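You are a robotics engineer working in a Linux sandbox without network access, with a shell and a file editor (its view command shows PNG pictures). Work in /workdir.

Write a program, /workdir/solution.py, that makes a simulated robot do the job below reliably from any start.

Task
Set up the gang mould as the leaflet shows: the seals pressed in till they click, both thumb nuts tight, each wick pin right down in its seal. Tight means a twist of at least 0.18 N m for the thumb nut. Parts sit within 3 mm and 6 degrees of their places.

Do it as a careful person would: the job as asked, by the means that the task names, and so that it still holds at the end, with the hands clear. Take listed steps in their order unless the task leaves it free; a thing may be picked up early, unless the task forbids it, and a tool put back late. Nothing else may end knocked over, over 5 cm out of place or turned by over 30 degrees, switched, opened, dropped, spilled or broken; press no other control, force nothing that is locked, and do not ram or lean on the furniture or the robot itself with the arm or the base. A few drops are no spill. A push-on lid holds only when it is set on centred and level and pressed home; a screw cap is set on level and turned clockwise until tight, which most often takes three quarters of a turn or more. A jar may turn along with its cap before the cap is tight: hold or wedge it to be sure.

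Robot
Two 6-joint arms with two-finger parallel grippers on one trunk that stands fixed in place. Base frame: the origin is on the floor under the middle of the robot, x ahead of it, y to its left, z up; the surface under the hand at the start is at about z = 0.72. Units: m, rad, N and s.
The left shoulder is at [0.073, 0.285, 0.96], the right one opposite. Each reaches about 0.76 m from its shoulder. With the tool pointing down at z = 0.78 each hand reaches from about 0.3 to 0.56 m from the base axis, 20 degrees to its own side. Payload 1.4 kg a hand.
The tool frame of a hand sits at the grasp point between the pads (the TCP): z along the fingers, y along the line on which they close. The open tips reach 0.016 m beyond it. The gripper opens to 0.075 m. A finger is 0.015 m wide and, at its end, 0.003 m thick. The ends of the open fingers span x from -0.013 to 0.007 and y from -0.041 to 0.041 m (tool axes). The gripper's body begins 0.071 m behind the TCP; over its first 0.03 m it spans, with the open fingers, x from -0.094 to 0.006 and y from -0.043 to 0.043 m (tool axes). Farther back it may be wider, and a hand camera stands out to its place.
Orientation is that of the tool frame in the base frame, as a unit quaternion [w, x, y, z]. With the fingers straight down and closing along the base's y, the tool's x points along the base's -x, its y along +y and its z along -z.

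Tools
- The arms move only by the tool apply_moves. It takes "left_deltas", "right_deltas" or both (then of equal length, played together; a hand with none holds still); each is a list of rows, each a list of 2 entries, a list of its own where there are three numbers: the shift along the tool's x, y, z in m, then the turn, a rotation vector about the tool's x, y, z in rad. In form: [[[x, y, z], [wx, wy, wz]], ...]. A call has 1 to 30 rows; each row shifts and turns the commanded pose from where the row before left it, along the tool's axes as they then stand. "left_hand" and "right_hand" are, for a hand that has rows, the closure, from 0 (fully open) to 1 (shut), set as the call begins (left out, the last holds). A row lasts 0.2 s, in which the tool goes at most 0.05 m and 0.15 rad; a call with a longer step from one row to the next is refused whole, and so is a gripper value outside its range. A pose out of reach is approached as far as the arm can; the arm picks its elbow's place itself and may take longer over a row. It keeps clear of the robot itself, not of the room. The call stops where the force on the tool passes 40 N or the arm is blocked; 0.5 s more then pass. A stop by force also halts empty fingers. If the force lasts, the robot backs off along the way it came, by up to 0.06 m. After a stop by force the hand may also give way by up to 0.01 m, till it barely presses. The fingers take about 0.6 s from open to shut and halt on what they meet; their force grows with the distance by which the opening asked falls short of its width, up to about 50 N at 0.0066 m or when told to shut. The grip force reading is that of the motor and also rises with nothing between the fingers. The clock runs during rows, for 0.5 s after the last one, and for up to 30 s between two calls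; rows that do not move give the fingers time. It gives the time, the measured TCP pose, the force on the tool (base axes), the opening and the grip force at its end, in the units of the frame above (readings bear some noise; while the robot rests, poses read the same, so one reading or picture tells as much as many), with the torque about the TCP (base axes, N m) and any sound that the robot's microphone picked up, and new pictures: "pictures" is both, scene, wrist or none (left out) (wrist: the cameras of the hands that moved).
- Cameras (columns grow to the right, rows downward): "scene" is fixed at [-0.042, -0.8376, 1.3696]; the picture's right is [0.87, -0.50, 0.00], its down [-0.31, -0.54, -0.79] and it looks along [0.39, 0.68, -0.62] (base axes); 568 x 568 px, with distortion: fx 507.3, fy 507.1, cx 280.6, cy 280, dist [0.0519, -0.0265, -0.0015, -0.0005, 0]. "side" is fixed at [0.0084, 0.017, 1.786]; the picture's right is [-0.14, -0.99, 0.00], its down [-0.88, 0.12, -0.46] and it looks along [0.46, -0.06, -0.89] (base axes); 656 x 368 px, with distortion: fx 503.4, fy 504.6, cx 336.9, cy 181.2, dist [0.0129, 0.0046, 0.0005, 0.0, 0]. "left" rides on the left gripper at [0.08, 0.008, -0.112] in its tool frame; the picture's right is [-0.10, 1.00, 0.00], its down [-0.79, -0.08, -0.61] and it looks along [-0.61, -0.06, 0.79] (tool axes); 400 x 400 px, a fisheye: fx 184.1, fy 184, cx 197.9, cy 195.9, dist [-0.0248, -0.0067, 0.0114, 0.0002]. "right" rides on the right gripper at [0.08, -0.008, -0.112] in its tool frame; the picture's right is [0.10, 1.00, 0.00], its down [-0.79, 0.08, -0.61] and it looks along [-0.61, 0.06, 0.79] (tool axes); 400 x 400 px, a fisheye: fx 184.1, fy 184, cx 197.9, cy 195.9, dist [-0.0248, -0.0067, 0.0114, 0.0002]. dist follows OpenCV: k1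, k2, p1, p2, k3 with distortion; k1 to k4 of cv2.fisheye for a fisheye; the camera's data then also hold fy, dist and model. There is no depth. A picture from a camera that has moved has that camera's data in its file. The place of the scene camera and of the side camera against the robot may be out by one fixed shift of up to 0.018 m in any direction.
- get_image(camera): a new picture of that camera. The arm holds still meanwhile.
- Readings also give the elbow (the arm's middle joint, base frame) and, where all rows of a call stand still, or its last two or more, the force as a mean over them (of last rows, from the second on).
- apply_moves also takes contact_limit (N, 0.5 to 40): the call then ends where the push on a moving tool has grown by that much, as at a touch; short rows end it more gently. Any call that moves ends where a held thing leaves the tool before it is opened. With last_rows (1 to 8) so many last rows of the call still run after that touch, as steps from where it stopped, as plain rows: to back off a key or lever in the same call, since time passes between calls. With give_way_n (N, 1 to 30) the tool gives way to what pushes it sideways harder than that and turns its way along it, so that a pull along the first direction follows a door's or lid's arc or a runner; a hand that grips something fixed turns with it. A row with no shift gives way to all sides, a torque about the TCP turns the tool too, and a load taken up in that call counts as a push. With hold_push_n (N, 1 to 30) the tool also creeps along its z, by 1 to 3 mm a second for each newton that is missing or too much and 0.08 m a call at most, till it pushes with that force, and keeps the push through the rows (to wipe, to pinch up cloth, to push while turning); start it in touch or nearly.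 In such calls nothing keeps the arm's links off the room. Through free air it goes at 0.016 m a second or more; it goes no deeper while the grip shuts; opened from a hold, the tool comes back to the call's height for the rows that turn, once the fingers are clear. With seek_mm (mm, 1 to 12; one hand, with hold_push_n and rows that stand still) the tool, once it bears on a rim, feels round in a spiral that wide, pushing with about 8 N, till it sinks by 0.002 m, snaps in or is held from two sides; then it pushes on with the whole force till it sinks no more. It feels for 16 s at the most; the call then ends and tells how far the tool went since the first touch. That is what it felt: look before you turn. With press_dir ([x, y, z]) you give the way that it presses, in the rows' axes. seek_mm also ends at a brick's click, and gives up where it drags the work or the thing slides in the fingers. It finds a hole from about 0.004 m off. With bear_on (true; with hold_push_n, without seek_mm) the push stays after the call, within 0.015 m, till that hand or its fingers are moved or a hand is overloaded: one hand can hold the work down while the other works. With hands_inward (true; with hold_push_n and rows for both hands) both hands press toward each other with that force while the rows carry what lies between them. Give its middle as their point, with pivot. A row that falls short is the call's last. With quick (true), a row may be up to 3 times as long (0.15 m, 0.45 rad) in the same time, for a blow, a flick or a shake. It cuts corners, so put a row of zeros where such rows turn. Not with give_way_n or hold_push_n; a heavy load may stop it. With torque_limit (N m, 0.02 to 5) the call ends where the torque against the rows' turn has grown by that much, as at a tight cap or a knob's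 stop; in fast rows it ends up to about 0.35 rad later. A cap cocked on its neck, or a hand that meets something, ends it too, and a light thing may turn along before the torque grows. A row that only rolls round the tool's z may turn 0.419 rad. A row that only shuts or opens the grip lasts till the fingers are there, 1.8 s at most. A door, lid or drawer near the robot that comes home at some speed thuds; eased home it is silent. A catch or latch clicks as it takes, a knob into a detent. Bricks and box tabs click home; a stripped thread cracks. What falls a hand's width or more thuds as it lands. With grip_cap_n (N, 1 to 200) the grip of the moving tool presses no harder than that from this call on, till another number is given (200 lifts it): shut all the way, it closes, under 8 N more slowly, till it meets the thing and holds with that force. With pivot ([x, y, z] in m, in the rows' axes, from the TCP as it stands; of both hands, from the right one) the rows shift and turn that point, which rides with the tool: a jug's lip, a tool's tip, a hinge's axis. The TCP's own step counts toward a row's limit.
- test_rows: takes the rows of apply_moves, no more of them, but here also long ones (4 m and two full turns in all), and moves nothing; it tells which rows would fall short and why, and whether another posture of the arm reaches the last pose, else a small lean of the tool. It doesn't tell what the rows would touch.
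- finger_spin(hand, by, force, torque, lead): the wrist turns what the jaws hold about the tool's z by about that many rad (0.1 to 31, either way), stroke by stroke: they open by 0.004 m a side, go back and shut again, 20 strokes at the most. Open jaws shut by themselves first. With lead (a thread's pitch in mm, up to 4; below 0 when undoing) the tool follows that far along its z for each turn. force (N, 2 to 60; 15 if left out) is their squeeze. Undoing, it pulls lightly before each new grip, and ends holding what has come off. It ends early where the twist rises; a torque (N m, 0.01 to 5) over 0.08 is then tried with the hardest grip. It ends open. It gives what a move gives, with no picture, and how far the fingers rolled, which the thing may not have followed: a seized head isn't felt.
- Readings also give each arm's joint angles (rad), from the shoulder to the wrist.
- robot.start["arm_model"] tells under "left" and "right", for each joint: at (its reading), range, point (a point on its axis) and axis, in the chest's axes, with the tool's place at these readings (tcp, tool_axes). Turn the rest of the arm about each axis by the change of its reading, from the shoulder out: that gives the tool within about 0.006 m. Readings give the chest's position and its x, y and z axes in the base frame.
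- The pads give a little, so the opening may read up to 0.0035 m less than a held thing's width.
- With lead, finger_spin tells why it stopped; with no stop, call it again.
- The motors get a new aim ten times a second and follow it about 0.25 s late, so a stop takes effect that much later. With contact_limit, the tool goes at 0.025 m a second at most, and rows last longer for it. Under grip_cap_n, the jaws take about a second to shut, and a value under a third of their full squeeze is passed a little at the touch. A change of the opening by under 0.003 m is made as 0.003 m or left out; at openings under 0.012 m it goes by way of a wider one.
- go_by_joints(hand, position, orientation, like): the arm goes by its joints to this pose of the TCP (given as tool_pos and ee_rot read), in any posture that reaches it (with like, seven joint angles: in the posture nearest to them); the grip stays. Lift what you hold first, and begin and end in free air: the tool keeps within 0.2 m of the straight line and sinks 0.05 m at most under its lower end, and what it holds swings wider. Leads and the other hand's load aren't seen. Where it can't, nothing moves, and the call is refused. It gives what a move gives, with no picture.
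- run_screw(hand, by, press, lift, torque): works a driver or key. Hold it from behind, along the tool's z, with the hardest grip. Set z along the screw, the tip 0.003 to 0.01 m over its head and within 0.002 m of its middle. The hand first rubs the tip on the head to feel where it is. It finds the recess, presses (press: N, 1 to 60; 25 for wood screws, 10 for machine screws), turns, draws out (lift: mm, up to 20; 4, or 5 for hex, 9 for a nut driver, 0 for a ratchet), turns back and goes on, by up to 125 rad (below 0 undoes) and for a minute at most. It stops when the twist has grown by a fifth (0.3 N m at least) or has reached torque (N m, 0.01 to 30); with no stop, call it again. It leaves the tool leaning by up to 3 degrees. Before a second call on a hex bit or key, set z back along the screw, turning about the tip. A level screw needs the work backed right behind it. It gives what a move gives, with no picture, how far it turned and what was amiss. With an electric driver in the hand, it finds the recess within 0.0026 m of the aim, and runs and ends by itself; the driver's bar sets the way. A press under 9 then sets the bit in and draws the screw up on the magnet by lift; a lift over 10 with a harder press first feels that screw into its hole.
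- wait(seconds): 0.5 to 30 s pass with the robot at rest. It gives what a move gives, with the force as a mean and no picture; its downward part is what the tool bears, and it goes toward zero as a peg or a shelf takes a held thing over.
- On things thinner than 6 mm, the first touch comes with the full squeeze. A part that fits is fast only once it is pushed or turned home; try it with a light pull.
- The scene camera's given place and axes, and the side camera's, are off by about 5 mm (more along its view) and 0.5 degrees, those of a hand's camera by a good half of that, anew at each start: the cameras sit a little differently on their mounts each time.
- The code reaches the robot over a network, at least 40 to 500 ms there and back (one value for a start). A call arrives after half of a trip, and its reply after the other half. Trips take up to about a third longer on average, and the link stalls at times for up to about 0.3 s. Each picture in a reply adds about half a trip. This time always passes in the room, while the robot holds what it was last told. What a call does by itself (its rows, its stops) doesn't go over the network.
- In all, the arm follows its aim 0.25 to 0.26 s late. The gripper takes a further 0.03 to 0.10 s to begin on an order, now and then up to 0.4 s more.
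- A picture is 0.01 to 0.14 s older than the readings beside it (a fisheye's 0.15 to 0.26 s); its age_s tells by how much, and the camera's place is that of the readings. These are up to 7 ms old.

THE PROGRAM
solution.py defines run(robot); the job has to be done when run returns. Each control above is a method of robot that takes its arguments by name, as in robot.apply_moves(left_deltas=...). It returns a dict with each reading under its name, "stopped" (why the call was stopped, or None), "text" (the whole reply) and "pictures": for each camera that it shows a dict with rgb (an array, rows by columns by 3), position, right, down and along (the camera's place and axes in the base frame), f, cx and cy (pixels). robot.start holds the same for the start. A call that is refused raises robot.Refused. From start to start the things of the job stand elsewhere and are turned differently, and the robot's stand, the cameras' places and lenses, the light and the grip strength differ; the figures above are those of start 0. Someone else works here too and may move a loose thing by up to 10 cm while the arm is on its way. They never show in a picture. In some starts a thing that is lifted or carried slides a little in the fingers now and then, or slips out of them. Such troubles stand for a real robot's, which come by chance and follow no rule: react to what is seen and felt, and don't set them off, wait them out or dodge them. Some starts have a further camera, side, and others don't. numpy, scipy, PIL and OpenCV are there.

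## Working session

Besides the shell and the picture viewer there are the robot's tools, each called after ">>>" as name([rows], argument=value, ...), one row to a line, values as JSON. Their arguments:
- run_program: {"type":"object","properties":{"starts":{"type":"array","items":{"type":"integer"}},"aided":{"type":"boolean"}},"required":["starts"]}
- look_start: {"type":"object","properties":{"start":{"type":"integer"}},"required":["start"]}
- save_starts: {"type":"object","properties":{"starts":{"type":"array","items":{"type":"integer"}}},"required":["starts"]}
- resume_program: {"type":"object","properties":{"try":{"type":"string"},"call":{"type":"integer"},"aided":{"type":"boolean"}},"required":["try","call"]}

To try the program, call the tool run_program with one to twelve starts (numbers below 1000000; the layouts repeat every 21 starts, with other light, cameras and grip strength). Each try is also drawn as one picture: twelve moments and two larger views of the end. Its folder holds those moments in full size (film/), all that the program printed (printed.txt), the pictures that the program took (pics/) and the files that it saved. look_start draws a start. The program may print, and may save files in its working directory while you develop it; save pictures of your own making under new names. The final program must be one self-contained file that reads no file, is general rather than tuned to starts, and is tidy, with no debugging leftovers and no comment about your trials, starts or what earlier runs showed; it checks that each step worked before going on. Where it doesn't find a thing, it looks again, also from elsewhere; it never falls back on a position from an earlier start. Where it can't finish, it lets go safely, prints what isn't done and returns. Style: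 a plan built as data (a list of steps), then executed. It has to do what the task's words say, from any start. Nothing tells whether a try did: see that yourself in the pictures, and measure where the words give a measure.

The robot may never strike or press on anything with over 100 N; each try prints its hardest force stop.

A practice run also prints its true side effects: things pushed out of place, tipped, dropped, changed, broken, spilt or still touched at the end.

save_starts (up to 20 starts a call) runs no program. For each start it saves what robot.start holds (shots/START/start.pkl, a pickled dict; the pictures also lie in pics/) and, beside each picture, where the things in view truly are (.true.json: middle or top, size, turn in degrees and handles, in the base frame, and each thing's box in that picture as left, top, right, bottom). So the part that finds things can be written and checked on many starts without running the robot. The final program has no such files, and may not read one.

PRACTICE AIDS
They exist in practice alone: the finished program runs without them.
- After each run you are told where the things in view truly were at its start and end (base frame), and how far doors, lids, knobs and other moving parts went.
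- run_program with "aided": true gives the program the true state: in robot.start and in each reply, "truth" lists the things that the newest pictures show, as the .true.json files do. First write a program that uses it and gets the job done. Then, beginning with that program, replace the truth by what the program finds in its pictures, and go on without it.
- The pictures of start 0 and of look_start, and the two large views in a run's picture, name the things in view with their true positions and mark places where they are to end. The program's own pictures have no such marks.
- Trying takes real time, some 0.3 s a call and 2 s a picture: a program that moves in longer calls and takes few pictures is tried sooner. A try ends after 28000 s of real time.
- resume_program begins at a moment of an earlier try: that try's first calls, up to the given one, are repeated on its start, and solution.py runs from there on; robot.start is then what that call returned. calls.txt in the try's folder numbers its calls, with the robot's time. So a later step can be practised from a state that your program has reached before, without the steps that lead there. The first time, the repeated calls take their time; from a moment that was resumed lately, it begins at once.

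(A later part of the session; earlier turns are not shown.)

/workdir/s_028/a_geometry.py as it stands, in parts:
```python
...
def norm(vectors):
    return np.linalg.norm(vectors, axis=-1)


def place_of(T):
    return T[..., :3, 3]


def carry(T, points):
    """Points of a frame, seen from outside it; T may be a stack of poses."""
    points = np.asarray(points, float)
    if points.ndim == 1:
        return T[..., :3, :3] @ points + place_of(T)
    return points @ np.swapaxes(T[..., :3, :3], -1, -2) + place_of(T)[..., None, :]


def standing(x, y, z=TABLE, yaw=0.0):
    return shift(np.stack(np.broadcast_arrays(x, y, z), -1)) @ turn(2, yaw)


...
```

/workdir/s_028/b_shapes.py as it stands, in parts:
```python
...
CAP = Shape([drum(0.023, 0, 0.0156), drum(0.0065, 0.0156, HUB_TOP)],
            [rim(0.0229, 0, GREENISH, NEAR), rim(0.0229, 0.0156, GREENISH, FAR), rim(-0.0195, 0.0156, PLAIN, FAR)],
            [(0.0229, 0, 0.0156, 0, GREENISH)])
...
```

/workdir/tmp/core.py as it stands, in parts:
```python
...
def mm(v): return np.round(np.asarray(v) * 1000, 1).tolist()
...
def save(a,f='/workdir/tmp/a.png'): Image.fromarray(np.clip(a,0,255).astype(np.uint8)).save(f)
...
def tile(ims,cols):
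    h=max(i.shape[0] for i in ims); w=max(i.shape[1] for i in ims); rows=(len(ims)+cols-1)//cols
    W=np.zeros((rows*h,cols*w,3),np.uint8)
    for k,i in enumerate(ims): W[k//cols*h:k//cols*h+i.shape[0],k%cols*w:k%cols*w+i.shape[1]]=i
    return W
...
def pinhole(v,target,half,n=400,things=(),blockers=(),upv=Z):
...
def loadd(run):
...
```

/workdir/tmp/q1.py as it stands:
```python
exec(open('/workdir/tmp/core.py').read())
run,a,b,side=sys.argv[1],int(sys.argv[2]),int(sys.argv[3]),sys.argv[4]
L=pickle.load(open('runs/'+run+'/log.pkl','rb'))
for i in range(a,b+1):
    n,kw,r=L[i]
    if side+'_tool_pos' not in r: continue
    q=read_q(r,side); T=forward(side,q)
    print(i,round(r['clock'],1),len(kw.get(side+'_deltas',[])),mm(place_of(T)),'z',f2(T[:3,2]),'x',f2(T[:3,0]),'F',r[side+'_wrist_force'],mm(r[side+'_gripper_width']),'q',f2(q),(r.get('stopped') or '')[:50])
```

```bash
cd /workdir && sed -n 575,650p runs/028_start133/notes.txt | cut -c1-170; for s in 130 132 140 143 144 145; do echo == $s; grep -A32 "^drag" runs/028_start$s/notes.txt | grep -E "drag|at |locate|TROUBLE|move" | cut -c1-150; done
```

```text
drag [1.25, 25.0, 50.0, -40.0] [548.8, -361.6, 720.2] [[-41.9, -161.8, 0.0], [-41.9, -161.8, 0.0], [-45.0, -161.8, 0.0]]
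   look 761 (461, 0.79, [-2.4, -0.5, 1.1])
   locate pin 76 0.62 [-2.5, 8.5, 0.6]
   look 763 (433, 0.86, [0.5, -0.2, 0.5])
   locate pin 78 0.54 [0.6, 0.6, 0.3]
   settle 4 [0.3, -1.0, 0.0]
   gripped 11.5 57.5
   look 771 (455, 0.89, [-0.4, -0.2, 0.1])
   hold 82 0.63 [-0.0, 0.3, -0.1, 5.2, -0.0, -2.5] 11.5 tip [-0.6, 0.0, 130.2]
   look 773 (444, 0.73, [0.4, 2.0, 0.2])
   hold 82 0.98 [0.4, 0.2, 0.7, -1.3, 0.0, 0.5] 11.5 tip [-0.5, -0.3, 130.1]
   rod -12.5 [0.26, 0.04, 0.08]
   look 775 (498, 0.77, [0.8, 1.1, 0.2])
   hold 82 0.82 [-0.4, 0.0, -0.7, 5.0, -0.0, -2.7] 11.5 tip [-0.5, -0.5, 130.9]
   rod -0.5 [0.26, 0.05, 0.08]
   look 778 None
   hold 82 0.8 [-0.0, -0.0, -0.1, -2.4, 0.0, 1.3] 11.5 tip [-0.5, -0.5, 130.1]
   locate cap 54 0.91 [-7.9, 5.4, -0.3]
   over [2.3, -1.6, 5.3] [-2.4, -10.6, 0.2]
   over [0.2, -0.2, 0.6] [-4.0, -4.5, -1.3]
   at [1.1, -0.6, -8.4] [-4.9, 1.1] [-0.4, -0.4, -0.1] 11.5 need -8.0
   look 786 None
   hold 82 0.88 [0.1, -0.1, 0.1, 1.2, 0.0, -0.6] 11.5 tip [-0.5, -0.5, 130.0]
   rod -2.0 [0.13, 0.01, 0.06]
   look 789 (450, 0.85, [-1.8, -0.3, 0.8])
   hold 82 0.63 [0.0, -0.1, 0.1, 0.3, -0.0, -0.1] 11.5 tip [-0.5, -0.4, 130.2]
   over [-1.7, -0.0, -2.3] [2.9, 6.3, 4.1]
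   over [-0.9, 0.9, -2.4] [2.4, -2.1, -2.0]
   over [0.5, 0.6, 2.7] [-1.6, -2.8, 3.4]
   at [1.4, 0.1, 2.0] [-11.4, 0.3] [7.0, -1.7, 5.5] 11.5 need -8.0
   at [1.8, -0.5, 1.6] [-1.8, 1.0] [-1.7, 0.9, 3.9] 11.5 need -8.0
   over [1.0, -2.0, 0.1] [-2.6, -2.2, -0.6]
   over [-1.0, 0.5, -1.8] [3.5, 1.7, 0.2]
   at [1.0, -0.4, 1.6] [-10.5, 1.9] [3.6, -1.6, 7.7] 11.5 need -8.0
   at [1.9, -0.1, 1.8] [-1.4, 1.6] [-1.3, 0.3, 3.5] 11.5 need -8.0
   over [0.6, 1.9, -0.9] [2.5, -2.2, -2.0]
   over [-0.2, 0.7, 1.2] [3.1, -0.4, 0.1]
   at [-0.6, 1.4, 1.9] [-10.5, -2.1] [3.2, -1.4, 5.8] 11.5 need -8.0
   at [0.5, 1.6, 1.5] [1.9, -1.7] [-6.1, 1.3, 2.9] 11.5 need -8.0
   look 805 (425, 0.71, [-0.4, 1.0, 1.1])
   hold 82 0.9 [-0.1, 0.4, -0.3, -4.1, 0.0, 2.1] 11.5 tip [-0.5, -0.2, 130.3]
   rod -2.0 [0.22, 0.04, 0.11]
   look 808 (454, 0.88, [-1.5, 0.2, 0.5])
   hold 82 0.74 [0.1, -0.3, 0.2, -0.4, -0.0, 0.3] 11.5 tip [-0.4, -0.6, 130.0]
   over [0.8, -0.4, 2.4] [-1.5, 1.1, 2.5]
   at [0.3, 0.4, 1.7] [-11.3, 2.6] [2.6, -0.7, 5.9] 11.5 need -8.0
   at [1.1, -1.2, 1.7] [-0.4, 1.7] [2.1, -1.3, 3.3] 11.5 need -8.0
   over [-1.8, 0.7, -1.4] [5.9, 4.9, -2.9]
   over [-0.8, 1.2, 0.7] [2.7, -0.6, -1.2]
   over [0.0, 0.1, 0.1] [-2.6, -2.8, -1.7]
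   at [0.7, 1.0, 2.0] [-14.7, -0.8] [5.9, -1.8, 5.3] 11.5 need -8.0
   at [1.0, 1.1, 1.8] [1.2, 2.8] [8.2, -3.6, 5.1] 11.5 need -8.0
   over [0.5, 2.5, 1.6] [-2.4, -2.7, -1.7]
   over [-0.1, 1.5, 0.9] [3.8, -3.8, -0.1]
   over [-0.9, 0.4, 0.4] [3.1, 0.9, 3.6]
   at [1.1, -0.2, 2.0] [-13.6, 0.5] [3.3, -0.5, 4.2] 11.5 need -8.0
   at [2.0, 0.5, 1.3] [-2.9, 1.5] [-10.5, 3.0, 0.8] 11.5 need -8.0
   look 824 (438, 0.78, [-0.0, 1.4, 0.3])
   hold 82 0.93 [-0.0, 0.2, -0.2, -4.3, 0.0, 2.3] 11.5 tip [-0.4, -0.3, 130.2]
   rod -1.0 [0.21, 0.04, 0.12]
   look 827 (451, 0.81, [-1.6, -1.1, 0.3])
   hold 82 0.72 [0.0, -0.3, 0.0, -1.0, 0.0, 0.5] 11.5 tip [-0.4, -0.5, 130.0]
   over [-0.8, -2.4, -1.0] [-1.9, 6.7, -1.3]
   over [0.5, -0.6, -1.1] [-0.0, 0.9, -2.0]
   at [1.2, -0.9, 1.4] [-15.6, 2.8] [3.1, -1.1, 5.7] 11.5 need -8.0
   at [3.7, -0.7, 1.8] [-7.1, 6.3] [9.3, -3.2, 3.6] 11.5 need -8.0
   over [0.2, -1.1, -0.5] [-2.1, -2.3, -2.6]
   at [2.1, -1.4, 1.9] [-18.8, 0.9] [8.4, -2.9, 6.0] 11.5 need -8.0
   at [2.0, -2.2, 1.1] [-5.5, 4.1] [-9.3, 3.1, 1.5] 11.5 need -8.0
   over [0.4, 0.8, 0.1] [1.1, 4.5, 2.2]
   at [1.2, -0.0, 1.5] [-11.3, 3.8] [2.5, -0.3, 5.1] 11.5 need -8.0
   at [1.2, 0.2, 1.4] [-2.2, 0.5] [-3.1, 0.8, 2.5] 11.5 need -8.0
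TROUBLE 838 set cap 1 on its tube there is no place to put the pin down
   press 1.6 0.0 8.3 24.3 [-0.29, -0.08, 1.0]
   let go 20.0 [45.9, 46.0, 46.2, 46.5, 46.8, 47.1]
drag [1.51, 30.0, -40.0, -40.0] [542.0, -499.4, 721.8] [[-40.1, -163.1, 0.0], [-40.1, -163.1, 0.0], [-45.0, -163.1, 0.0]]
== 130
drag [2.14, 45.0, -10.0, 0.0] [597.8, -314.0, 724.0] [[96.5, 31.3, 0.0], [55.0, -140.0, 0.0], [-45.0, -150.0, 0.0]]
   locate pin 78 0.83 [-4.4, -2.3, -1.5]
   locate pin 78 0.82 [-0.2, 0.4, -0.7]
   locate cap 54 0.93 [-0.5, -1.0, -2.3]
   at [1.0, 1.0, -10.4] [-0.8, -1.4] [0.8, 0.6, 0.4] 11.7 need -8.0
   at [2.6, -0.8, -9.6] [-7.2, -4.3] [-5.8, -0.4, 1.0] 11.7 need -8.0
   at [2.7, 0.1, 3.2] [-9.9, -4.1] [0.5, 0.0, 0.5] 11.7 need 0
move cap right [0.63, 20.0, -20.0, 50.03] [559.3, -486.5, 720.0] True
   locate cap 57 0.91 [1.5, 0.7, -1.3]
== 132
drag [3.47, 60.0, -10.0, 30.0] [568.6, -355.9, 724.0] [[177.5, 1.4, 0.0], [55.0, -140.0, 0.0], [-45.0, -150.0, 0.0]]
   locate pin 78 0.86 [-0.2, -2.7, -0.1]
   locate pin 73 0.85 [-1.3, 0.5, -0.1]
   locate cap 38 0.95 [-2.8, 1.4, -5.9]
   at [1.2, 0.2, -8.5] [-3.2, -1.1] [0.2, -0.3, -0.2] 11.7 need -8.0
   at [11.2, -1.8, 1.1] [-41.4, 6.8] [-2.1, 1.1, 4.1] 11.7 need -8.0
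   at [9.3, -1.8, 0.9] [-17.0, 4.5] [-2.8, 0.3, 3.6] 11.7 need -8.0
   at [11.6, -1.5, -1.1] [-39.7, 2.2] [0.7, 0.1, 2.1] 11.7 need -8.0
   at [5.2, 1.4, -5.4] [-3.6, -1.8] [0.3, 0.4, -0.3] 11.7 need -8.0
== 140
drag [1.94, 45.0, -10.0, 0.0] [604.0, -340.0, 724.0] [[95.7, -0.2, 0.0], [55.0, -140.0, 0.0], [-45.0, -150.0, 0.0]]
   locate pin 78 0.88 [-5.7, -2.0, -1.7]
   locate pin 78 0.95 [2.4, -0.4, -1.7]
   locate cap 54 0.93 [-0.5, -0.1, -3.9]
   at [4.7, 0.4, -6.2] [-16.9, -1.7] [0.1, -0.3, 0.5] 11.7 need -8.0
   at [-12.0, 4.0, -18.9] [40.1, -0.9] [3.3, -0.1, 1.4] 11.7 need -8.0
   at [1.7, 0.1, -8.0] [-8.0, -3.6] [1.3, 0.1, 0.2] 11.7 need -8.0
   at [-13.0, 3.6, -19.1] [42.7, 2.3] [-2.5, 0.6, 0.1] 11.7 need -8.0
   at [-0.2, 0.6, -10.0] [-1.0, -0.7] [1.0, 0.0, 0.2] 11.7 need -8.0
== 143
drag [2.96, 55.0, 0.0, 0.0] [602.0, -324.3, 724.0] [[110.7, 33.1, 0.0], [55.0, -140.0, 0.0], [-45.0, -150.0, 0.0]]
   locate pin 78 0.78 [0.2, -0.5, -1.1]
   locate pin 78 0.72 [1.3, 0.5, -0.5]
   locate cap 56 0.93 [0.0, -0.2, -2.2]
   at [0.7, 0.5, -10.4] [-6.9, -4.1] [-1.0, 0.2, 0.8] 11.6 need -8.0
   at [9.9, -0.6, 1.7] [-32.3, -1.7] [-0.6, 0.3, 2.5] 11.6 need -8.0
   at [9.0, 0.1, 1.4] [-23.5, 5.3] [-2.3, 0.0, 1.7] 11.6 need -8.0
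   at [9.3, 0.8, 1.6] [-32.1, -3.8] [-0.7, -0.4, 4.9] 11.6 need -8.0
   at [7.9, 0.5, 1.3] [-21.5, 5.9] [0.2, 0.3, 3.3] 11.6 need -8.0
   at [9.6, 0.1, 1.7] [-35.0, -1.0] [-1.0, 0.8, 3.3] 11.6 need -8.0
   at [8.4, 1.6, 1.4] [-21.7, 3.2] [0.1, -0.1, 4.3] 11.6 need -8.0
== 144
== 145
drag [1.67, 40.0, -10.0, -30.0] [555.6, -365.6, 724.0] [[86.5, 29.8, 0.0], [55.0, -140.0, 0.0], [-45.0, -150.0, 0.0]]
   locate pin 78 0.9 [0.2, -1.2, -1.0]
   locate pin 78 0.86 [1.3, 0.2, -0.5]
   locate cap 55 0.95 [-2.3, -3.1, -2.1]
   at [-0.1, -0.0, -11.6] [0.6, -1.3] [-3.4, 0.7, 1.5] 11.5 need -8.0
   at [-1.1, -0.1, -11.5] [-1.6, 0.5] [0.8, 0.0, 0.8] 11.5 need -8.0
   at [-1.1, -0.2, 0.3] [-1.5, 2.5] [-2.7, -0.1, 1.0] 11.5 need 0
move cap right [0.56, 15.0, -30.0, -40.12] [513.4, -583.9, 720.0] True
   locate cap 56 0.95 [-0.4, 0.1, 0.8]
```

```bash
cd /workdir && cat tmp/tr.py; for s in 132 140 143 144; do echo == $s; grep -A200 "^drag" runs/028_start$s/notes.txt | awk '/== ck/{exit} {print}' | grep -E "drag|at |locate|TROUBLE|move|found cap|inspect|rod" | cut -c1-130; done
```

```text
import pickle,sys,numpy as np
run=sys.argv[1]; name=sys.argv[2]; a,b=int(sys.argv[3]),int(sys.argv[4])
L=pickle.load(open(run+'/log.pkl','rb'))
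for i in range(a,b):
    n,kw,r=L[i]
    side='left' if 'left_deltas' in kw else 'right'
    T=r.get('truth') or []
    p=np.array(r[side+'_tool_pos'])
    c=[t for t in T if name in t['name']]
    s=''
    if c:
        t=min(c,key=lambda t:np.linalg.norm(np.array(t['centre'])-p)); s=str({k:t[k] for k in t if k in('centre','tilt','foot_top_z')})
    print(i,round(r['clock'],1),len(kw.get(side+'_deltas',[])),kw.get('pictures',''),p.tolist(),r[side+'_wrist_force'],s)
== 132
drag [3.47, 60.0, -10.0, 30.0] [568.6, -355.9, 724.0] [[177.5, 1.4, 0.0], [55.0, -140.0, 0.0], [-45.0, -150.0, 0.0]]
   locate pin 78 0.86 [-0.2, -2.7, -0.1]
   locate pin 73 0.85 [-1.3, 0.5, -0.1]
   rod -7.5 [0.41, 0.01, 0.04]
   locate cap 38 0.95 [-2.8, 1.4, -5.9]
   at [1.2, 0.2, -8.5] [-3.2, -1.1] [0.2, -0.3, -0.2] 11.7 need -8.0
   rod -1.5 [0.27, 0.01, 0.05]
   at [11.2, -1.8, 1.1] [-41.4, 6.8] [-2.1, 1.1, 4.1] 11.7 need -8.0
   at [9.3, -1.8, 0.9] [-17.0, 4.5] [-2.8, 0.3, 3.6] 11.7 need -8.0
   at [11.6, -1.5, -1.1] [-39.7, 2.2] [0.7, 0.1, 2.1] 11.7 need -8.0
   at [5.2, 1.4, -5.4] [-3.6, -1.8] [0.3, 0.4, -0.3] 11.7 need -8.0
   at [10.0, 0.3, 1.1] [-38.8, 4.0] [-1.0, -0.3, 6.3] 11.7 need -8.0
   at [8.9, 0.4, 1.2] [-17.1, 2.8] [-4.6, 0.8, 1.9] 11.7 need -8.0
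   rod -3.5 [0.32, 0.02, 0.06]
   at [12.0, -0.8, 1.8] [-45.8, -1.8] [0.5, 0.8, 4.5] 11.7 need -8.0
   at [10.1, -0.5, 1.5] [-18.4, 5.5] [-0.5, 1.0, 2.6] 11.7 need -8.0
   at [12.0, -0.4, 1.4] [-45.7, -1.7] [-2.7, 1.4, 5.8] 11.7 need -8.0
   at [10.1, -0.5, 1.4] [-18.3, 1.1] [0.4, 0.5, 3.4] 11.7 need -8.0
   at [-0.2, 1.5, -11.9] [-1.3, -6.9] [1.6, -0.4, 0.6] 11.7 need -8.0
   at [-0.1, 0.8, 1.4] [-0.3, -10.7] [0.1, -0.2, 0.8] 11.7 need 0
move cap right [0.41, 10.0, -20.0, 61.89] [536.1, -438.4, 720.0] True
   locate cap 56 0.25 [3.6, -0.3, -0.2]
TROUBLE 594 set cap 4 on its tube the cap is not where it was
  found cap [558.0, -434.0] 401 0.65
inspect 638 cap [558.0, -434.0] [558.0, -436.0] [[1.43, 0.76], [1.05, 179.92], [0.64, 90.4], [0.59, 89.4]] 1.43
move cap right [0.55, 10.0, -60.0, 61.89] [557.2, -435.6, 719.5] True
   locate cap 56 0.91 [0.6, 0.4, -2.2]
   locate cap 56 0.93 [-0.1, -1.7, -0.3]
   at [-0.3, -1.0, -8.7] [3.8, -3.1] [4.4, 1.5, 1.4] 43.5 need -4.0
   at [-0.7, -0.7, -1.5] [1.3, -2.5] [-0.9, 0.0, 1.2] 43.5 need 3.0
== 140
drag [1.94, 45.0, -10.0, 0.0] [604.0, -340.0, 724.0] [[95.7, -0.2, 0.0], [55.0, -140.0, 0.0], [-45.0, -150.0, 0.0]]
   locate pin 78 0.88 [-5.7, -2.0, -1.7]
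   locate pin 78 0.95 [2.4, -0.4, -1.7]
   rod -2.0 [0.34, 0.03, 0.1]
   locate cap 54 0.93 [-0.5, -0.1, -3.9]
   at [4.7, 0.4, -6.2] [-16.9, -1.7] [0.1, -0.3, 0.5] 11.7 need -8.0
   at [-12.0, 4.0, -18.9] [40.1, -0.9] [3.3, -0.1, 1.4] 11.7 need -8.0
   at [1.7, 0.1, -8.0] [-8.0, -3.6] [1.3, 0.1, 0.2] 11.7 need -8.0
   at [-13.0, 3.6, -19.1] [42.7, 2.3] [-2.5, 0.6, 0.1] 11.7 need -8.0
   at [-0.2, 0.6, -10.0] [-1.0, -0.7] [1.0, 0.0, 0.2] 11.7 need -8.0
   rod -1.5 [0.36, 0.01, 0.08]
   at [0.2, 0.5, -11.7] [-1.2, -3.2] [-0.9, 0.0, 1.8] 11.7 need -8.0
   at [0.4, 0.2, 0.5] [-2.3, -5.2] [3.4, -0.7, 1.7] 11.7 need 0
move cap right [0.62, 20.0, -30.0, 49.98] [560.5, -418.1, 720.0] True
   locate cap 57 0.18 [2.2, 1.6, 1.2]
TROUBLE 611 set cap 4 on its tube the cap is not where it was
  found cap [582.1, -411.5] 483 0.75
inspect 655 cap [582.1, -411.5] [586.0, -416.0] [[0.95, 179.63], [0.93, 0.14], [0.49, 89.77], [0.46, 89.28]] 0.93
move cap right [1.07, 20.0, 0.0, 49.98] [587.4, -413.0, 720.0] True
   locate cap 56 0.98 [-4.8, 1.0, -2.4]
   locate cap 57 0.98 [0.0, 1.4, -1.0]
   at [-3.0, -0.1, -6.9] [-1.6, 2.8] [0.9, 0.6, 2.2] 44.7 need -4.0
   at [-2.7, -0.2, 0.4] [-4.2, 3.5] [0.1, -1.0, 2.7] 44.7 need 3.0
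== 143
drag [2.96, 55.0, 0.0, 0.0] [602.0, -324.3, 724.0] [[110.7, 33.1, 0.0], [55.0, -140.0, 0.0], [-45.0, -150.0, 0.0]]
   locate pin 78 0.78 [0.2, -0.5, -1.1]
   locate pin 78 0.72 [1.3, 0.5, -0.5]
   rod -2.0 [0.36, 0.02, 0.05]
   locate cap 56 0.93 [0.0, -0.2, -2.2]
   at [0.7, 0.5, -10.4] [-6.9, -4.1] [-1.0, 0.2, 0.8] 11.6 need -8.0
   rod -1.0 [0.35, 0.02, 0.06]
   at [9.9, -0.6, 1.7] [-32.3, -1.7] [-0.6, 0.3, 2.5] 11.6 need -8.0
   at [9.0, 0.1, 1.4] [-23.5, 5.3] [-2.3, 0.0, 1.7] 11.6 need -8.0
   at [9.3, 0.8, 1.6] [-32.1, -3.8] [-0.7, -0.4, 4.9] 11.6 need -8.0
   at [7.9, 0.5, 1.3] [-21.5, 5.9] [0.2, 0.3, 3.3] 11.6 need -8.0
   at [9.6, 0.1, 1.7] [-35.0, -1.0] [-1.0, 0.8, 3.3] 11.6 need -8.0
   at [8.4, 1.6, 1.4] [-21.7, 3.2] [0.1, -0.1, 4.3] 11.6 need -8.0
   rod -1.5 [0.36, 0.03, 0.08]
   at [9.1, 1.0, 1.6] [-36.8, -3.3] [-1.0, 0.0, 4.8] 11.6 need -8.0
   at [8.3, 1.0, 1.4] [-21.7, 1.4] [-4.2, -0.5, 2.4] 11.6 need -8.0
   at [10.4, -0.4, 1.6] [-34.9, -1.9] [-2.8, 0.3, 3.7] 11.6 need -8.0
   at [9.7, 1.4, 1.4] [-26.1, 4.4] [0.0, 0.2, 3.3] 11.6 need -8.0
   at [-0.3, 0.6, -11.0] [-2.1, -4.0] [0.3, -1.0, 1.0] 11.6 need -8.0
   at [-0.2, 0.2, 1.5] [-2.1, -5.1] [0.5, 0.2, 0.6] 11.6 need 0
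move cap right [0.82, 25.0, -20.0, 49.91] [561.8, -495.1, 720.0] True
   locate cap 57 0.98 [2.6, 0.6, -0.6]
   locate cap 57 0.96 [0.8, 0.3, -0.3]
   at [-0.7, 1.4, -7.0] [-0.5, 3.8] [-1.3, 0.4, 1.5] 44.8 need -4.0
   at [-0.3, 0.9, 0.3] [1.5, 4.3] [-2.9, -0.8, 1.9] 44.8 need 3.0
== 144
```

```bash
cd /workdir && for s in 127 128 130 131 132 136 140 142 143 144 145; do echo == $s; grep -E "^inspect|^TROUBLE|^move.*\(" runs/028_start$s/notes.txt | cut -c1-190; done
```

```text
== 127
TROUBLE 205 stand tube 2 on its seal the left arm stopped: stopped in row 5 (left hand): the held thing left the tool; the commanded pose is now the measured one
inspect 249 tube [434.0, 367.4] [424.0, 390.0] [[0.74, 87.64], [0.64, 88.26], [0.48, 178.01], [0.34, 1.73]] 0.74
move tube left [3.88, 75.0, 0.0, -49.9] [459.3, 322.5, 740.0] ([393.7, 265.8, 722.6], [87.64, 8.0])
TROUBLE 258 stand tube 2 on its seal the left arm stopped: stopped in row 4 (left hand): the held thing left the tool; the commanded pose is now the measured one
inspect 302 tube [440.8, 375.1] [432.0, 396.0] [[0.91, 86.39], [0.78, 88.19], [0.48, 178.1], [0.36, 2.3]] 0.91
move tube left [3.79, 75.0, 20.0, -49.9] [419.7, 422.2, 737.9] ([393.7, 265.8, 722.6], [86.39, 8.0])
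== 128
TROUBLE 340 lay the clamp plate over the tubes the plate does not go into its place
== 130
== 131
TROUBLE 486 set cap 4 on its tube the right arm stopped: right hand out of reach, approached as far as the arm can
TROUBLE 492 set cap 4 on its tube the cap is not where it was
inspect 537 cap [202.4, 0.9] [204.0, 0.0] [[0.44, 178.31], [0.39, 0.07], [0.37, 90.61], [0.27, 90.02]] 0.39
TROUBLE 537 set cap 4 on its tube the cap is not where it seemed to be
inspect 582 cap [202.4, 0.9] [202.4, 0.9] [[0.42, 178.42], [0.28, 0.14], [0.26, 89.82], [0.22, 89.78]] 0.42
TROUBLE 582 set cap 4 on its tube the cap is not where it seemed to be
inspect 626 cap [201.7, -0.0] [201.7, -0.0] [[0.42, 0.71], [0.37, 90.0], [0.33, 178.5], [0.26, 90.17]] 0.42
TROUBLE 626 set cap 4 on its tube the cap is not where it seemed to be
inspect 669 cap [202.8, -0.0] [202.8, -0.0] [[0.69, 177.56], [0.68, 0.37], [0.5, 89.4], [0.38, 90.48]] 0.68
TROUBLE 671 set cap 4 on its tube the cap is not where it was
inspect 716 cap [201.9, 1.2] [201.9, 1.2] [[0.76, 178.56], [0.66, 0.91], [0.52, 90.51], [0.45, 90.59]] 0.76
move cap right [11.25, 150.0, 40.0, 94.65] [202.5, -0.3, 739.4] ([348.6, -206.3, 744.7], [178.56, 97.0])
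inspect 741 cap [357.1, -210.1] [334.0, -250.0] [[1.17, 91.21], [1.16, 88.77], [0.51, 0.13], [0.38, 179.76]] 1.16
move cap right [3.53, 85.0, 0.0, 60.0] [324.8, -245.6, 743.0] ([307.8, 206.3, 733.2], [88.77, 35.0])
inspect 766 cap [308.7, 214.4] [302.0, 200.0] [[1.47, 179.29], [1.17, 0.47], [0.72, 91.08], [0.64, 90.23]] 1.47
move cap left [10.81, 145.0, -50.0, 120.0] [300.4, 198.9, 738.6] ([351.3, -203.6, 744.7], [179.29, 97.0])
inspect 789 cap [357.1, -210.4] [352.0, -210.0] [[1.2, 88.99], [1.1, 91.15], [0.46, 0.3], [0.36, 179.63]] 1.2
move cap right [3.63, 85.0, 0.0, 60.0] [347.0, -204.0, 743.1] ([307.8, 206.3, 733.2], [88.99, 35.0])
inspect 814 cap [309.3, 213.9] [310.0, 210.0] [[1.48, 0.44], [1.12, 178.99], [0.6, 89.71], [0.38, 89.99]] 1.48
== 132
TROUBLE 464 set cap 3 on its tube the cap is not where it was
inspect 508 cap [274.0, -291.7] [274.0, -290.0] [[1.5, 0.43], [1.3, 179.6], [0.49, 90.64], [0.4, 89.64]] 1.5
TROUBLE 594 set cap 4 on its tube the cap is not where it was
inspect 638 cap [558.0, -434.0] [558.0, -436.0] [[1.43, 0.76], [1.05, 179.92], [0.64, 90.4], [0.59, 89.4]] 1.43
== 136
inspect 42 seal [380.1, 277.1] [382.0, 278.0] [[1.43, 0.11], [0.81, 179.87], [0.66, 113.6], [0.56, 90.01]] 1.43
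move tube left [1.39, 10.0, 10.0, -40.0] [522.9, 340.7, 720.0] ([355.0, 0.0, 720.0], [0.0, 0.0])
TROUBLE 507 set cap 1 on its tube the cap is not where it was
inspect 551 cap [494.4, -567.2] [490.0, -566.0] [[1.53, 1.73], [1.12, 179.32], [0.48, 89.24], [0.36, 89.68]] 1.53
== 140
TROUBLE 120 press seal 4 in till it clicks the seal is not where it was
inspect 164 seal [468.2, 307.7] [468.0, 306.0] [[1.51, 0.72], [0.77, 179.38], [0.56, 89.35], [0.53, 112.96]] 1.51
move nut right [2.16, 30.0, 10.0, 60.0] [540.5, -197.4, 720.0] ([355.0, 225.0, 720.0], [0.0, 0.0])
TROUBLE 611 set cap 4 on its tube the cap is not where it was
inspect 655 cap [582.1, -411.5] [586.0, -416.0] [[0.95, 179.63], [0.93, 0.14], [0.49, 89.77], [0.46, 89.28]] 0.93
== 142
TROUBLE 38 press seal 1 in till it clicks the seal is not where it was
inspect 82 seal [330.0, 202.4] [330.0, 202.0] [[1.55, 0.14], [0.87, 179.44], [0.73, 113.83], [0.61, 89.7]] 1.55
== 143
TROUBLE 429 set cap 1 on its tube the cap is not where it was
inspect 473 cap [442.3, -218.0] [440.0, -218.0] [[1.46, 1.37], [1.23, 179.17], [0.52, 88.9], [0.43, 90.34]] 1.46
== 144
TROUBLE 219 stand tube 4 on its seal the left arm stopped: stopped in row 5 (left hand): the held thing left the tool; the commanded pose is now the measured one
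inspect 263 tube [654.2, 278.5] [660.0, 250.0] [[0.64, 87.03], [0.59, 86.9], [0.26, 179.83], [0.19, 1.61]] 0.59
move tube left [4.05, 75.0, -30.0, -60.0] [659.1, 227.1, 738.7] ([408.7, 160.8, 722.6], [86.9, 8.0])
TROUBLE 280 stand tube 4 on its seal the tube is not where it was
== 145
TROUBLE 179 stand tube 2 on its seal the right arm stopped: stopped in row 7 (right hand): the held thing left the tool; the commanded pose is now the measured one
inspect 224 tube [434.2, 94.2] [440.0, 120.0] [[0.84, 86.61], [0.65, 89.37], [0.45, 179.2], [0.39, 1.47]] 0.84
move tube left [5.07, 90.0, 0.0, 0.0] [428.3, 44.2, 738.7] ([265.1, 105.0, 739.0], [86.61, 87.0])
inspect 247 tube [322.8, 105.6] [298.0, 102.0] [[0.85, 87.01], [0.67, 89.06], [0.48, 177.26], [0.47, 1.27]] 0.85
move tube left [3.63, 75.0, 0.0, -60.0] [270.3, 104.5, 739.3] ([408.7, 115.8, 722.6], [87.01, 8.0])
TROUBLE 258 stand tube 2 on its seal the left arm stopped: stopped in row 6 (left hand): the held thing left the tool; the commanded pose is now the measured one
inspect 302 tube [320.7, 112.4] [298.0, 110.0] [[0.83, 88.21], [0.68, 89.48], [0.48, 179.36], [0.35, 0.59]] 0.83
move tube left [3.83, 75.0, 10.0, -60.0] [270.1, 110.8, 741.2] ([408.7, 115.8, 722.6], [88.21, 8.0])
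```

```bash
cd /workdir && grep -n -B8 -A14 "TROUBLE 486" runs/028_start131/notes.txt | cut -c1-220; python3 tmp/q1.py 028_start131 482 494 right; cat tmp/v1.py; grep -n "TRUNK" s/*.py
```

```text
368-  seen cap 56 [0.91, 0.79] [-0.2, 0.8, -0.9, 2.5, 8.9, -0.0]
369-== ck 480 t 998.2 set_cap
370-move cap right [2.42, 5.0, 50.0, -58.18] [202.2, 1.4, 720.0] True
371-   look 482 (281, 0.91, [1.7, -4.3, -2.6])
372-   locate cap 55 0.82 [0.1, 0.0, 0.5]
373-   look 484 (229, 0.85, [-0.2, -0.5, -0.4])
374-   locate cap 55 0.45 [-0.1, -0.3, -0.4]
375-   ! 486 right hand out of reach, approached as far as the arm can: row 1 (row 1: the arm would meet the robot's body; short by 0.004 m and 0.017 rad)
376:TROUBLE 486 set cap 4 on its tube the right arm stopped: right hand out of reach, approached as far as the arm can
377-move cap right [2.3, 5.0, 20.0, -58.18] [202.2, 1.1, 720.1] True
378-   look 492 (101, 0.93, [1.2, -3.6, -2.6])
379-   locate cap 55 0.38 [0.7, 0.5, 1.1]
380-TROUBLE 492 set cap 4 on its tube the cap is not where it was
381-   look 499 (466, 0.79, [2.1, -1.1, -1.4])
382-   look 501 None
383-   look 503 (358, 0.7, [2.2, 0.2, 0.1])
384-   look 505 (341, 0.79, [1.6, -0.1, -1.4])
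385-   look 507 (418, 0.81, [-0.4, 0.3, -0.5])
386-   look 509 (383, 0.68, [-1.7, -0.7, -1.5])
387-   look 511 (339, 0.82, [-0.4, -1.5, 0.5])
388-   look 513 (330, 0.86, [-1.7, -1.6, -0.3])
389-   look 516 (482, 0.86, [1.3, 0.9, -1.2])
390-   look 518 None
482 1003.6 1 [217.5, 4.7, 782.6] z [-0.07, -0.09, -0.99] x [-0.64, -0.76, 0.11] F [0.7, -0.3, 1.6] 66.0 q [1.06, 0.75, 1.63, 0.87, 0.02, -0.19] 
483 1005.6 5 [214.0, 6.9, 747.1] z [-0.07, -0.08, -0.99] x [-0.64, -0.76, 0.11] F [0.5, 1.2, 1.2] 66.0 q [1.07, 0.83, 1.66, 0.76, 0.02, -0.2] 
484 1006.4 1 [213.9, 6.8, 747.2] z [-0.07, -0.08, -0.99] x [-0.64, -0.76, 0.11] F [0.9, 0.9, 0.0] 66.0 q [1.07, 0.83, 1.66, 0.76, 0.02, -0.2] 
485 1007.6 1 [213.4, 6.9, 747.3] z [-0.08, -0.08, -0.99] x [-0.64, -0.76, 0.11] F [0.3, -0.1, 1.2] 66.0 q [1.07, 0.83, 1.66, 0.76, 0.03, -0.2] 
486 1008.4 7 [212.0, 7.8, 747.0] z [-0.08, -0.07, -0.99] x [-0.64, -0.76, 0.11] F [3.4, 4.1, 0.2] 66.0 q [1.07, 0.82, 1.66, 0.76, 0.03, -0.2] 
487 1009.2 0 [212.0, 7.4, 746.9] z [-0.08, -0.08, -0.99] x [-0.64, -0.76, 0.11] F [2.4, 0.6, 2.0] 66.0 q [1.07, 0.82, 1.66, 0.76, 0.03, -0.19] 
488 1010.1 1 [211.9, 7.4, 746.9] z [-0.08, -0.08, -0.99] x [-0.64, -0.76, 0.11] F [0.8, 0.1, 1.5] 66.0 q [1.07, 0.82, 1.66, 0.76, 0.03, -0.19] 
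489 1011.3 2 [211.5, 6.0, 746.4] z [-0.08, -0.08, -0.99] x [-0.63, -0.76, 0.12] F [-0.3, -1.3, 1.0] 75.0 q [1.07, 0.83, 1.66, 0.77, 0.03, -0.19] 
490 1013.0 5 [211.8, 4.7, 778.6] z [-0.09, -0.1, -0.99] x [-0.63, -0.76, 0.13] F [0.1, 0.4, -1.3] 75.0 q [1.07, 0.77, 1.63, 0.88, 0.03, -0.19] 
491 1016.6 7 [215.7, -0.1, 773.7] z [-0.11, -0.07, -0.99] x [-0.93, -0.34, 0.13] F [1.0, 1.7, -0.9] 66.0 q [0.99, 0.73, 1.71, 0.81, 0.05, -0.63] 
492 1017.5 1 [215.5, 0.9, 774.6] z [-0.11, -0.07, -0.99] x [-0.93, -0.34, 0.12] F [1.3, 2.8, -0.6] 66.0 q [0.99, 0.73, 1.72, 0.81, 0.05, -0.64] 
493 1018.6 0 [215.5, 0.9, 774.4] z [-0.11, -0.07, -0.99] x [-0.93, -0.34, 0.12] F [1.8, 1.8, -0.6] 66.0 q [0.99, 0.73, 1.72, 0.81, 0.05, -0.64] 
494 1019.5 1 [213.0, -0.4, 772.9] z [-0.12, -0.07, -0.99] x [-0.93, -0.34, 0.13] F [-4.4, -6.1, 1.4] 66.0 q [0.99, 0.74, 1.71, 0.82, 0.06, -0.64] 
exec(open('/workdir/tmp/hold_test.py').read().split("if __name__")[0])
ims=[]
for a in sys.argv[1:]:
    run,look,kn=a.split(':'); v=loadd(glob.glob('runs/%s'%run)[0])[int(look)]; kind=KD[kn]; tip=carry(v.tool,TIP)
    pose=min([p for n,p in v.parts if n==kn],key=lambda p:norm(carry(p,carry(inv(kind.holds[0]),TIP)*[0,0,1])-tip))
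    ims.append(pinhole(v,carry(pose,[0,0,dict(pin=.137,tube=.09).get(kn,.008)]),.04,400,[(kind.shape,pose)]))
save(tile(ims,4))
s/b_shapes.py:156:TRUNK = Shape([block(0.147, 0.42, 0.797, 0.851)] + [drum(0.05, 0.8, 1.044, y, x=0.049) for y in (-0.3, 0.3)])
s/d_arm.py:75:        room[able] = np.minimum(room[able], 8 * (TRUNK.distance(centres) - GUARDED[:, 3]).min(-1))
```

```bash
cd /workdir && cat > tmp/q3.py <<'E'
exec(open('/workdir/tmp/core.py').read())
V=loadd('runs/028_start131'); ims=[]
for n in (482,484,492,533,535,537,714,716):
    v=V[n]; p=min([p for k,p in v.parts if k=='cap'] or [standing(.202,.001)],key=lambda p:norm(place_of(p)[:2]-[.202,0]))
    if norm(place_of(p)[:2]-[.202,0])>.02: p=standing(.202,.001)
    ims.append(pinhole(v,carry(p,[0,0,.008]),.05,300,[(CAP,p)],upv=X))
    print(n,mm(v.eye))
ims+= [cv2.resize(np.clip(V[n].rgb,0,255).astype(np.uint8),(300,300)) for n in (482,484,492,537)]
save(tile(ims,4))
E
python3 tmp/q3.py; cat s/c_vision.py | sed -n 1,120p
```

```text
482 [172.5, -57.1, 896.9]
484 [168.6, -56.8, 860.7]
492 [148.3, -32.4, 890.7]
533 [125.4, 8.9, 894.7]
535 [317.8, 123.6, 777.7]
537 [141.4, 49.1, 892.0]
714 [317.4, 124.4, 776.6]
716 [150.0, 58.8, 890.7]
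# ---------------------------------------------------------------- pictures


class View:
    """A picture of a hand camera, with the arm's joints at that moment and the camera's pose."""

    def __init__(self, picture, side, q, opening):
        self.rgb = np.asarray(picture["rgb"], np.uint8)
        self.focal = np.array([picture["f"], picture["fy"]])
        self.centre = np.array([picture["cx"], picture["cy"]])
        self.bend = np.r_[np.array(picture["dist"])[::-1], 1]
        self.side, self.q, self.opening = side, q, opening
        self.pose = forward(side, q) @ CAMERA_MOUNT[side]
        self.clear = np.zeros(self.rgb.shape[:2], np.uint8)
        half = len(self.clear) // 2
        cv2.circle(self.clear, (half, half), half - 6, 1, -1)

    def mask_hand(self, mount):
        """Marks the pixels that the hand itself covers."""
        hand = np.zeros_like(self.clear)
        for corners in hand_pieces(self.opening):
            mix = np.linspace(0, 1, 5)[:, None, None, None]
            points = (mix * corners[:, None] + (1 - mix) * corners).reshape(-1, 3)
            pixels = self.lens(carry(inv(mount), points))
            cv2.fillConvexPoly(hand, cv2.convexHull(np.round(pixels).astype(np.int32)), 1)
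        self.clear[cv2.dilate(hand, np.ones((5, 5), np.uint8)) > 0] = 0

    def keyed(self, colour):
        """The same view with a picture that is the brighter the more it has of a colour."""
        view, logs = copy(self), np.log(cv2.GaussianBlur(self.rgb.astype(np.float32), (0, 0), 0.6) + 8)
        view.rgb = np.dstack([40 * colour(*np.moveaxis(logs, -1, 0))] * 3)
        return view

    def lens(self, points):
        off_axis = np.hypot(points[..., 0], points[..., 1]) + 1e-12
        angle = np.minimum(np.arctan2(off_axis, points[..., 2]), 1.7)
        scale = angle * np.polyval(self.bend, angle ** 2) / off_axis
        return points[..., :2] * scale[..., None] * self.focal + self.centre

    def project(self, points):
        return self.lens((points - self.eye) @ self.pose[:3, :3])

    @property
    def eye(self):
        return place_of(self.pose)

    def shows(self, pixels):
        column, row = np.moveaxis(np.clip(np.round(pixels).astype(int), 0, len(self.clear) - 1), -1, 0)
        return self.clear[row, column] > 0

    def sample(self, pixels):
        """Colours at a two-dimensional array of pixel positions."""
        return cv2.remap(np.asarray(self.rgb, np.float32), pixels.astype(np.float32), None, cv2.INTER_CUBIC,
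                         borderMode=cv2.BORDER_REPLICATE)


@dataclass
class Match:
    """A fitted pose, its covariance, the number of edge points in view and the share of them that fit."""
    pose: np.ndarray
    covariance: np.ndarray
    count: int
    support: float


def edge_offsets(view, pixels, normals, tints, scale):
    """How far along its normal each edge point finds its edge in the picture, and how strong that edge is."""
    steps = np.arange(-max(4, 2.5 * scale), max(4, 2.5 * scale) + 0.1, 0.5)
    across = pixels[:, None] + steps[:, None] * normals[:, None]
    along = (normals[:, ::-1] * [-1, 1])[:, None]
    colours = sum(view.sample(across + k * along) for k in (-1, 0, 1)) / 3
    slope = -2 * gaussian_filter1d(colours, 1.2, axis=1, order=1)
    response = np.where(tints.any(1)[:, None], np.einsum("nsc,nc->ns", slope, tints), norm(slope))
    before, here, after = response[:, :-2], response[:, 1:-1], response[:, 2:]
    peaks = np.where((here > before) & (here >= after) & (here > 2), here, 0)
    best = np.arange(len(peaks)), np.argmax(np.sqrt(peaks) * np.exp(-(steps[1:-1] / scale) ** 2 / 2), 1)
    curve = np.minimum(before[best] - 2 * here[best] + after[best], -1e-6)
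    offsets = steps[1:-1][best[1]] + 0.25 * (before[best] - after[best]) / curve
    return np.where(peaks[best] > 0, offsets, 9.0), peaks[best]


def visible_edges(view, shape, pose, blockers):
    """Points, tangents, outward directions and tints of the edges that a view should show."""
    rows = shape.outline(carry(inv(pose), view.eye))
    points = carry(pose, rows[:, :3])
    keep = view.shows(view.project(points))
    for other, where in blockers:
        back = inv(where)
        keep &= ~other.hides(carry(back, view.eye), carry(back, points), 1.5 * MM)
    return points[keep], rows[keep, 3:6] @ pose[:3, :3].T, rows[keep, 6:9] @ pose[:3, :3].T, rows[keep, 9:12]


def fit(views, things, covariance, scales, frame=None, blockers=()):
    """Moves (shape, pose) pairs as one body till their edges lie on those of the views.

    The covariance tells how far they may move, in `frame` (by default that of the first). `scales` are
    the widths in pixels of the successive searches. Returns where that frame went.
    """
    frame = things[0][1] if frame is None else frame
    stiffness, six = inv(covariance), np.zeros(6)
    for scale in scales:
        moved = frame @ rigid(six)
        slopes, offsets, strengths = [np.zeros((0, 6))], [np.zeros(0)], [np.zeros(0)]
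        for view, (shape, pose) in product(views, things):
            others = [blocker for blocker in blockers if blocker[1] is not pose]
            points, tangents, outwards, tints = visible_edges(view, shape, moved @ inv(frame) @ pose, others)
            if not len(points):
                continue
            pixels = view.project(points)
            flow = np.stack([view.project(points + 1e-5 * axis) - pixels for axis in (X, Y, Z)], -1) / 1e-5
            normals = np.einsum("nij,nj->ni", flow, tangents)[:, ::-1] * [-1, 1]
            normals *= (np.sign(np.einsum("ni,nij,nj->n", normals, flow, outwards)) / (norm(normals) + 1e-9))[:, None]
            offset, strength = edge_offsets(view, pixels, normals, tints, scale)
            pull = np.einsum("ni,nij->nj", normals, flow) @ frame[:3, :3]
            slopes.append(np.hstack([pull, np.cross((points - place_of(moved)) @ frame[:3, :3], pull)]))
            offsets.append(offset)
            strengths.append(strength)
        slopes, offsets, strengths = map(np.concatenate, (slopes, offsets, strengths))
        step = np.zeros(6)
        for _ in range(5):
```

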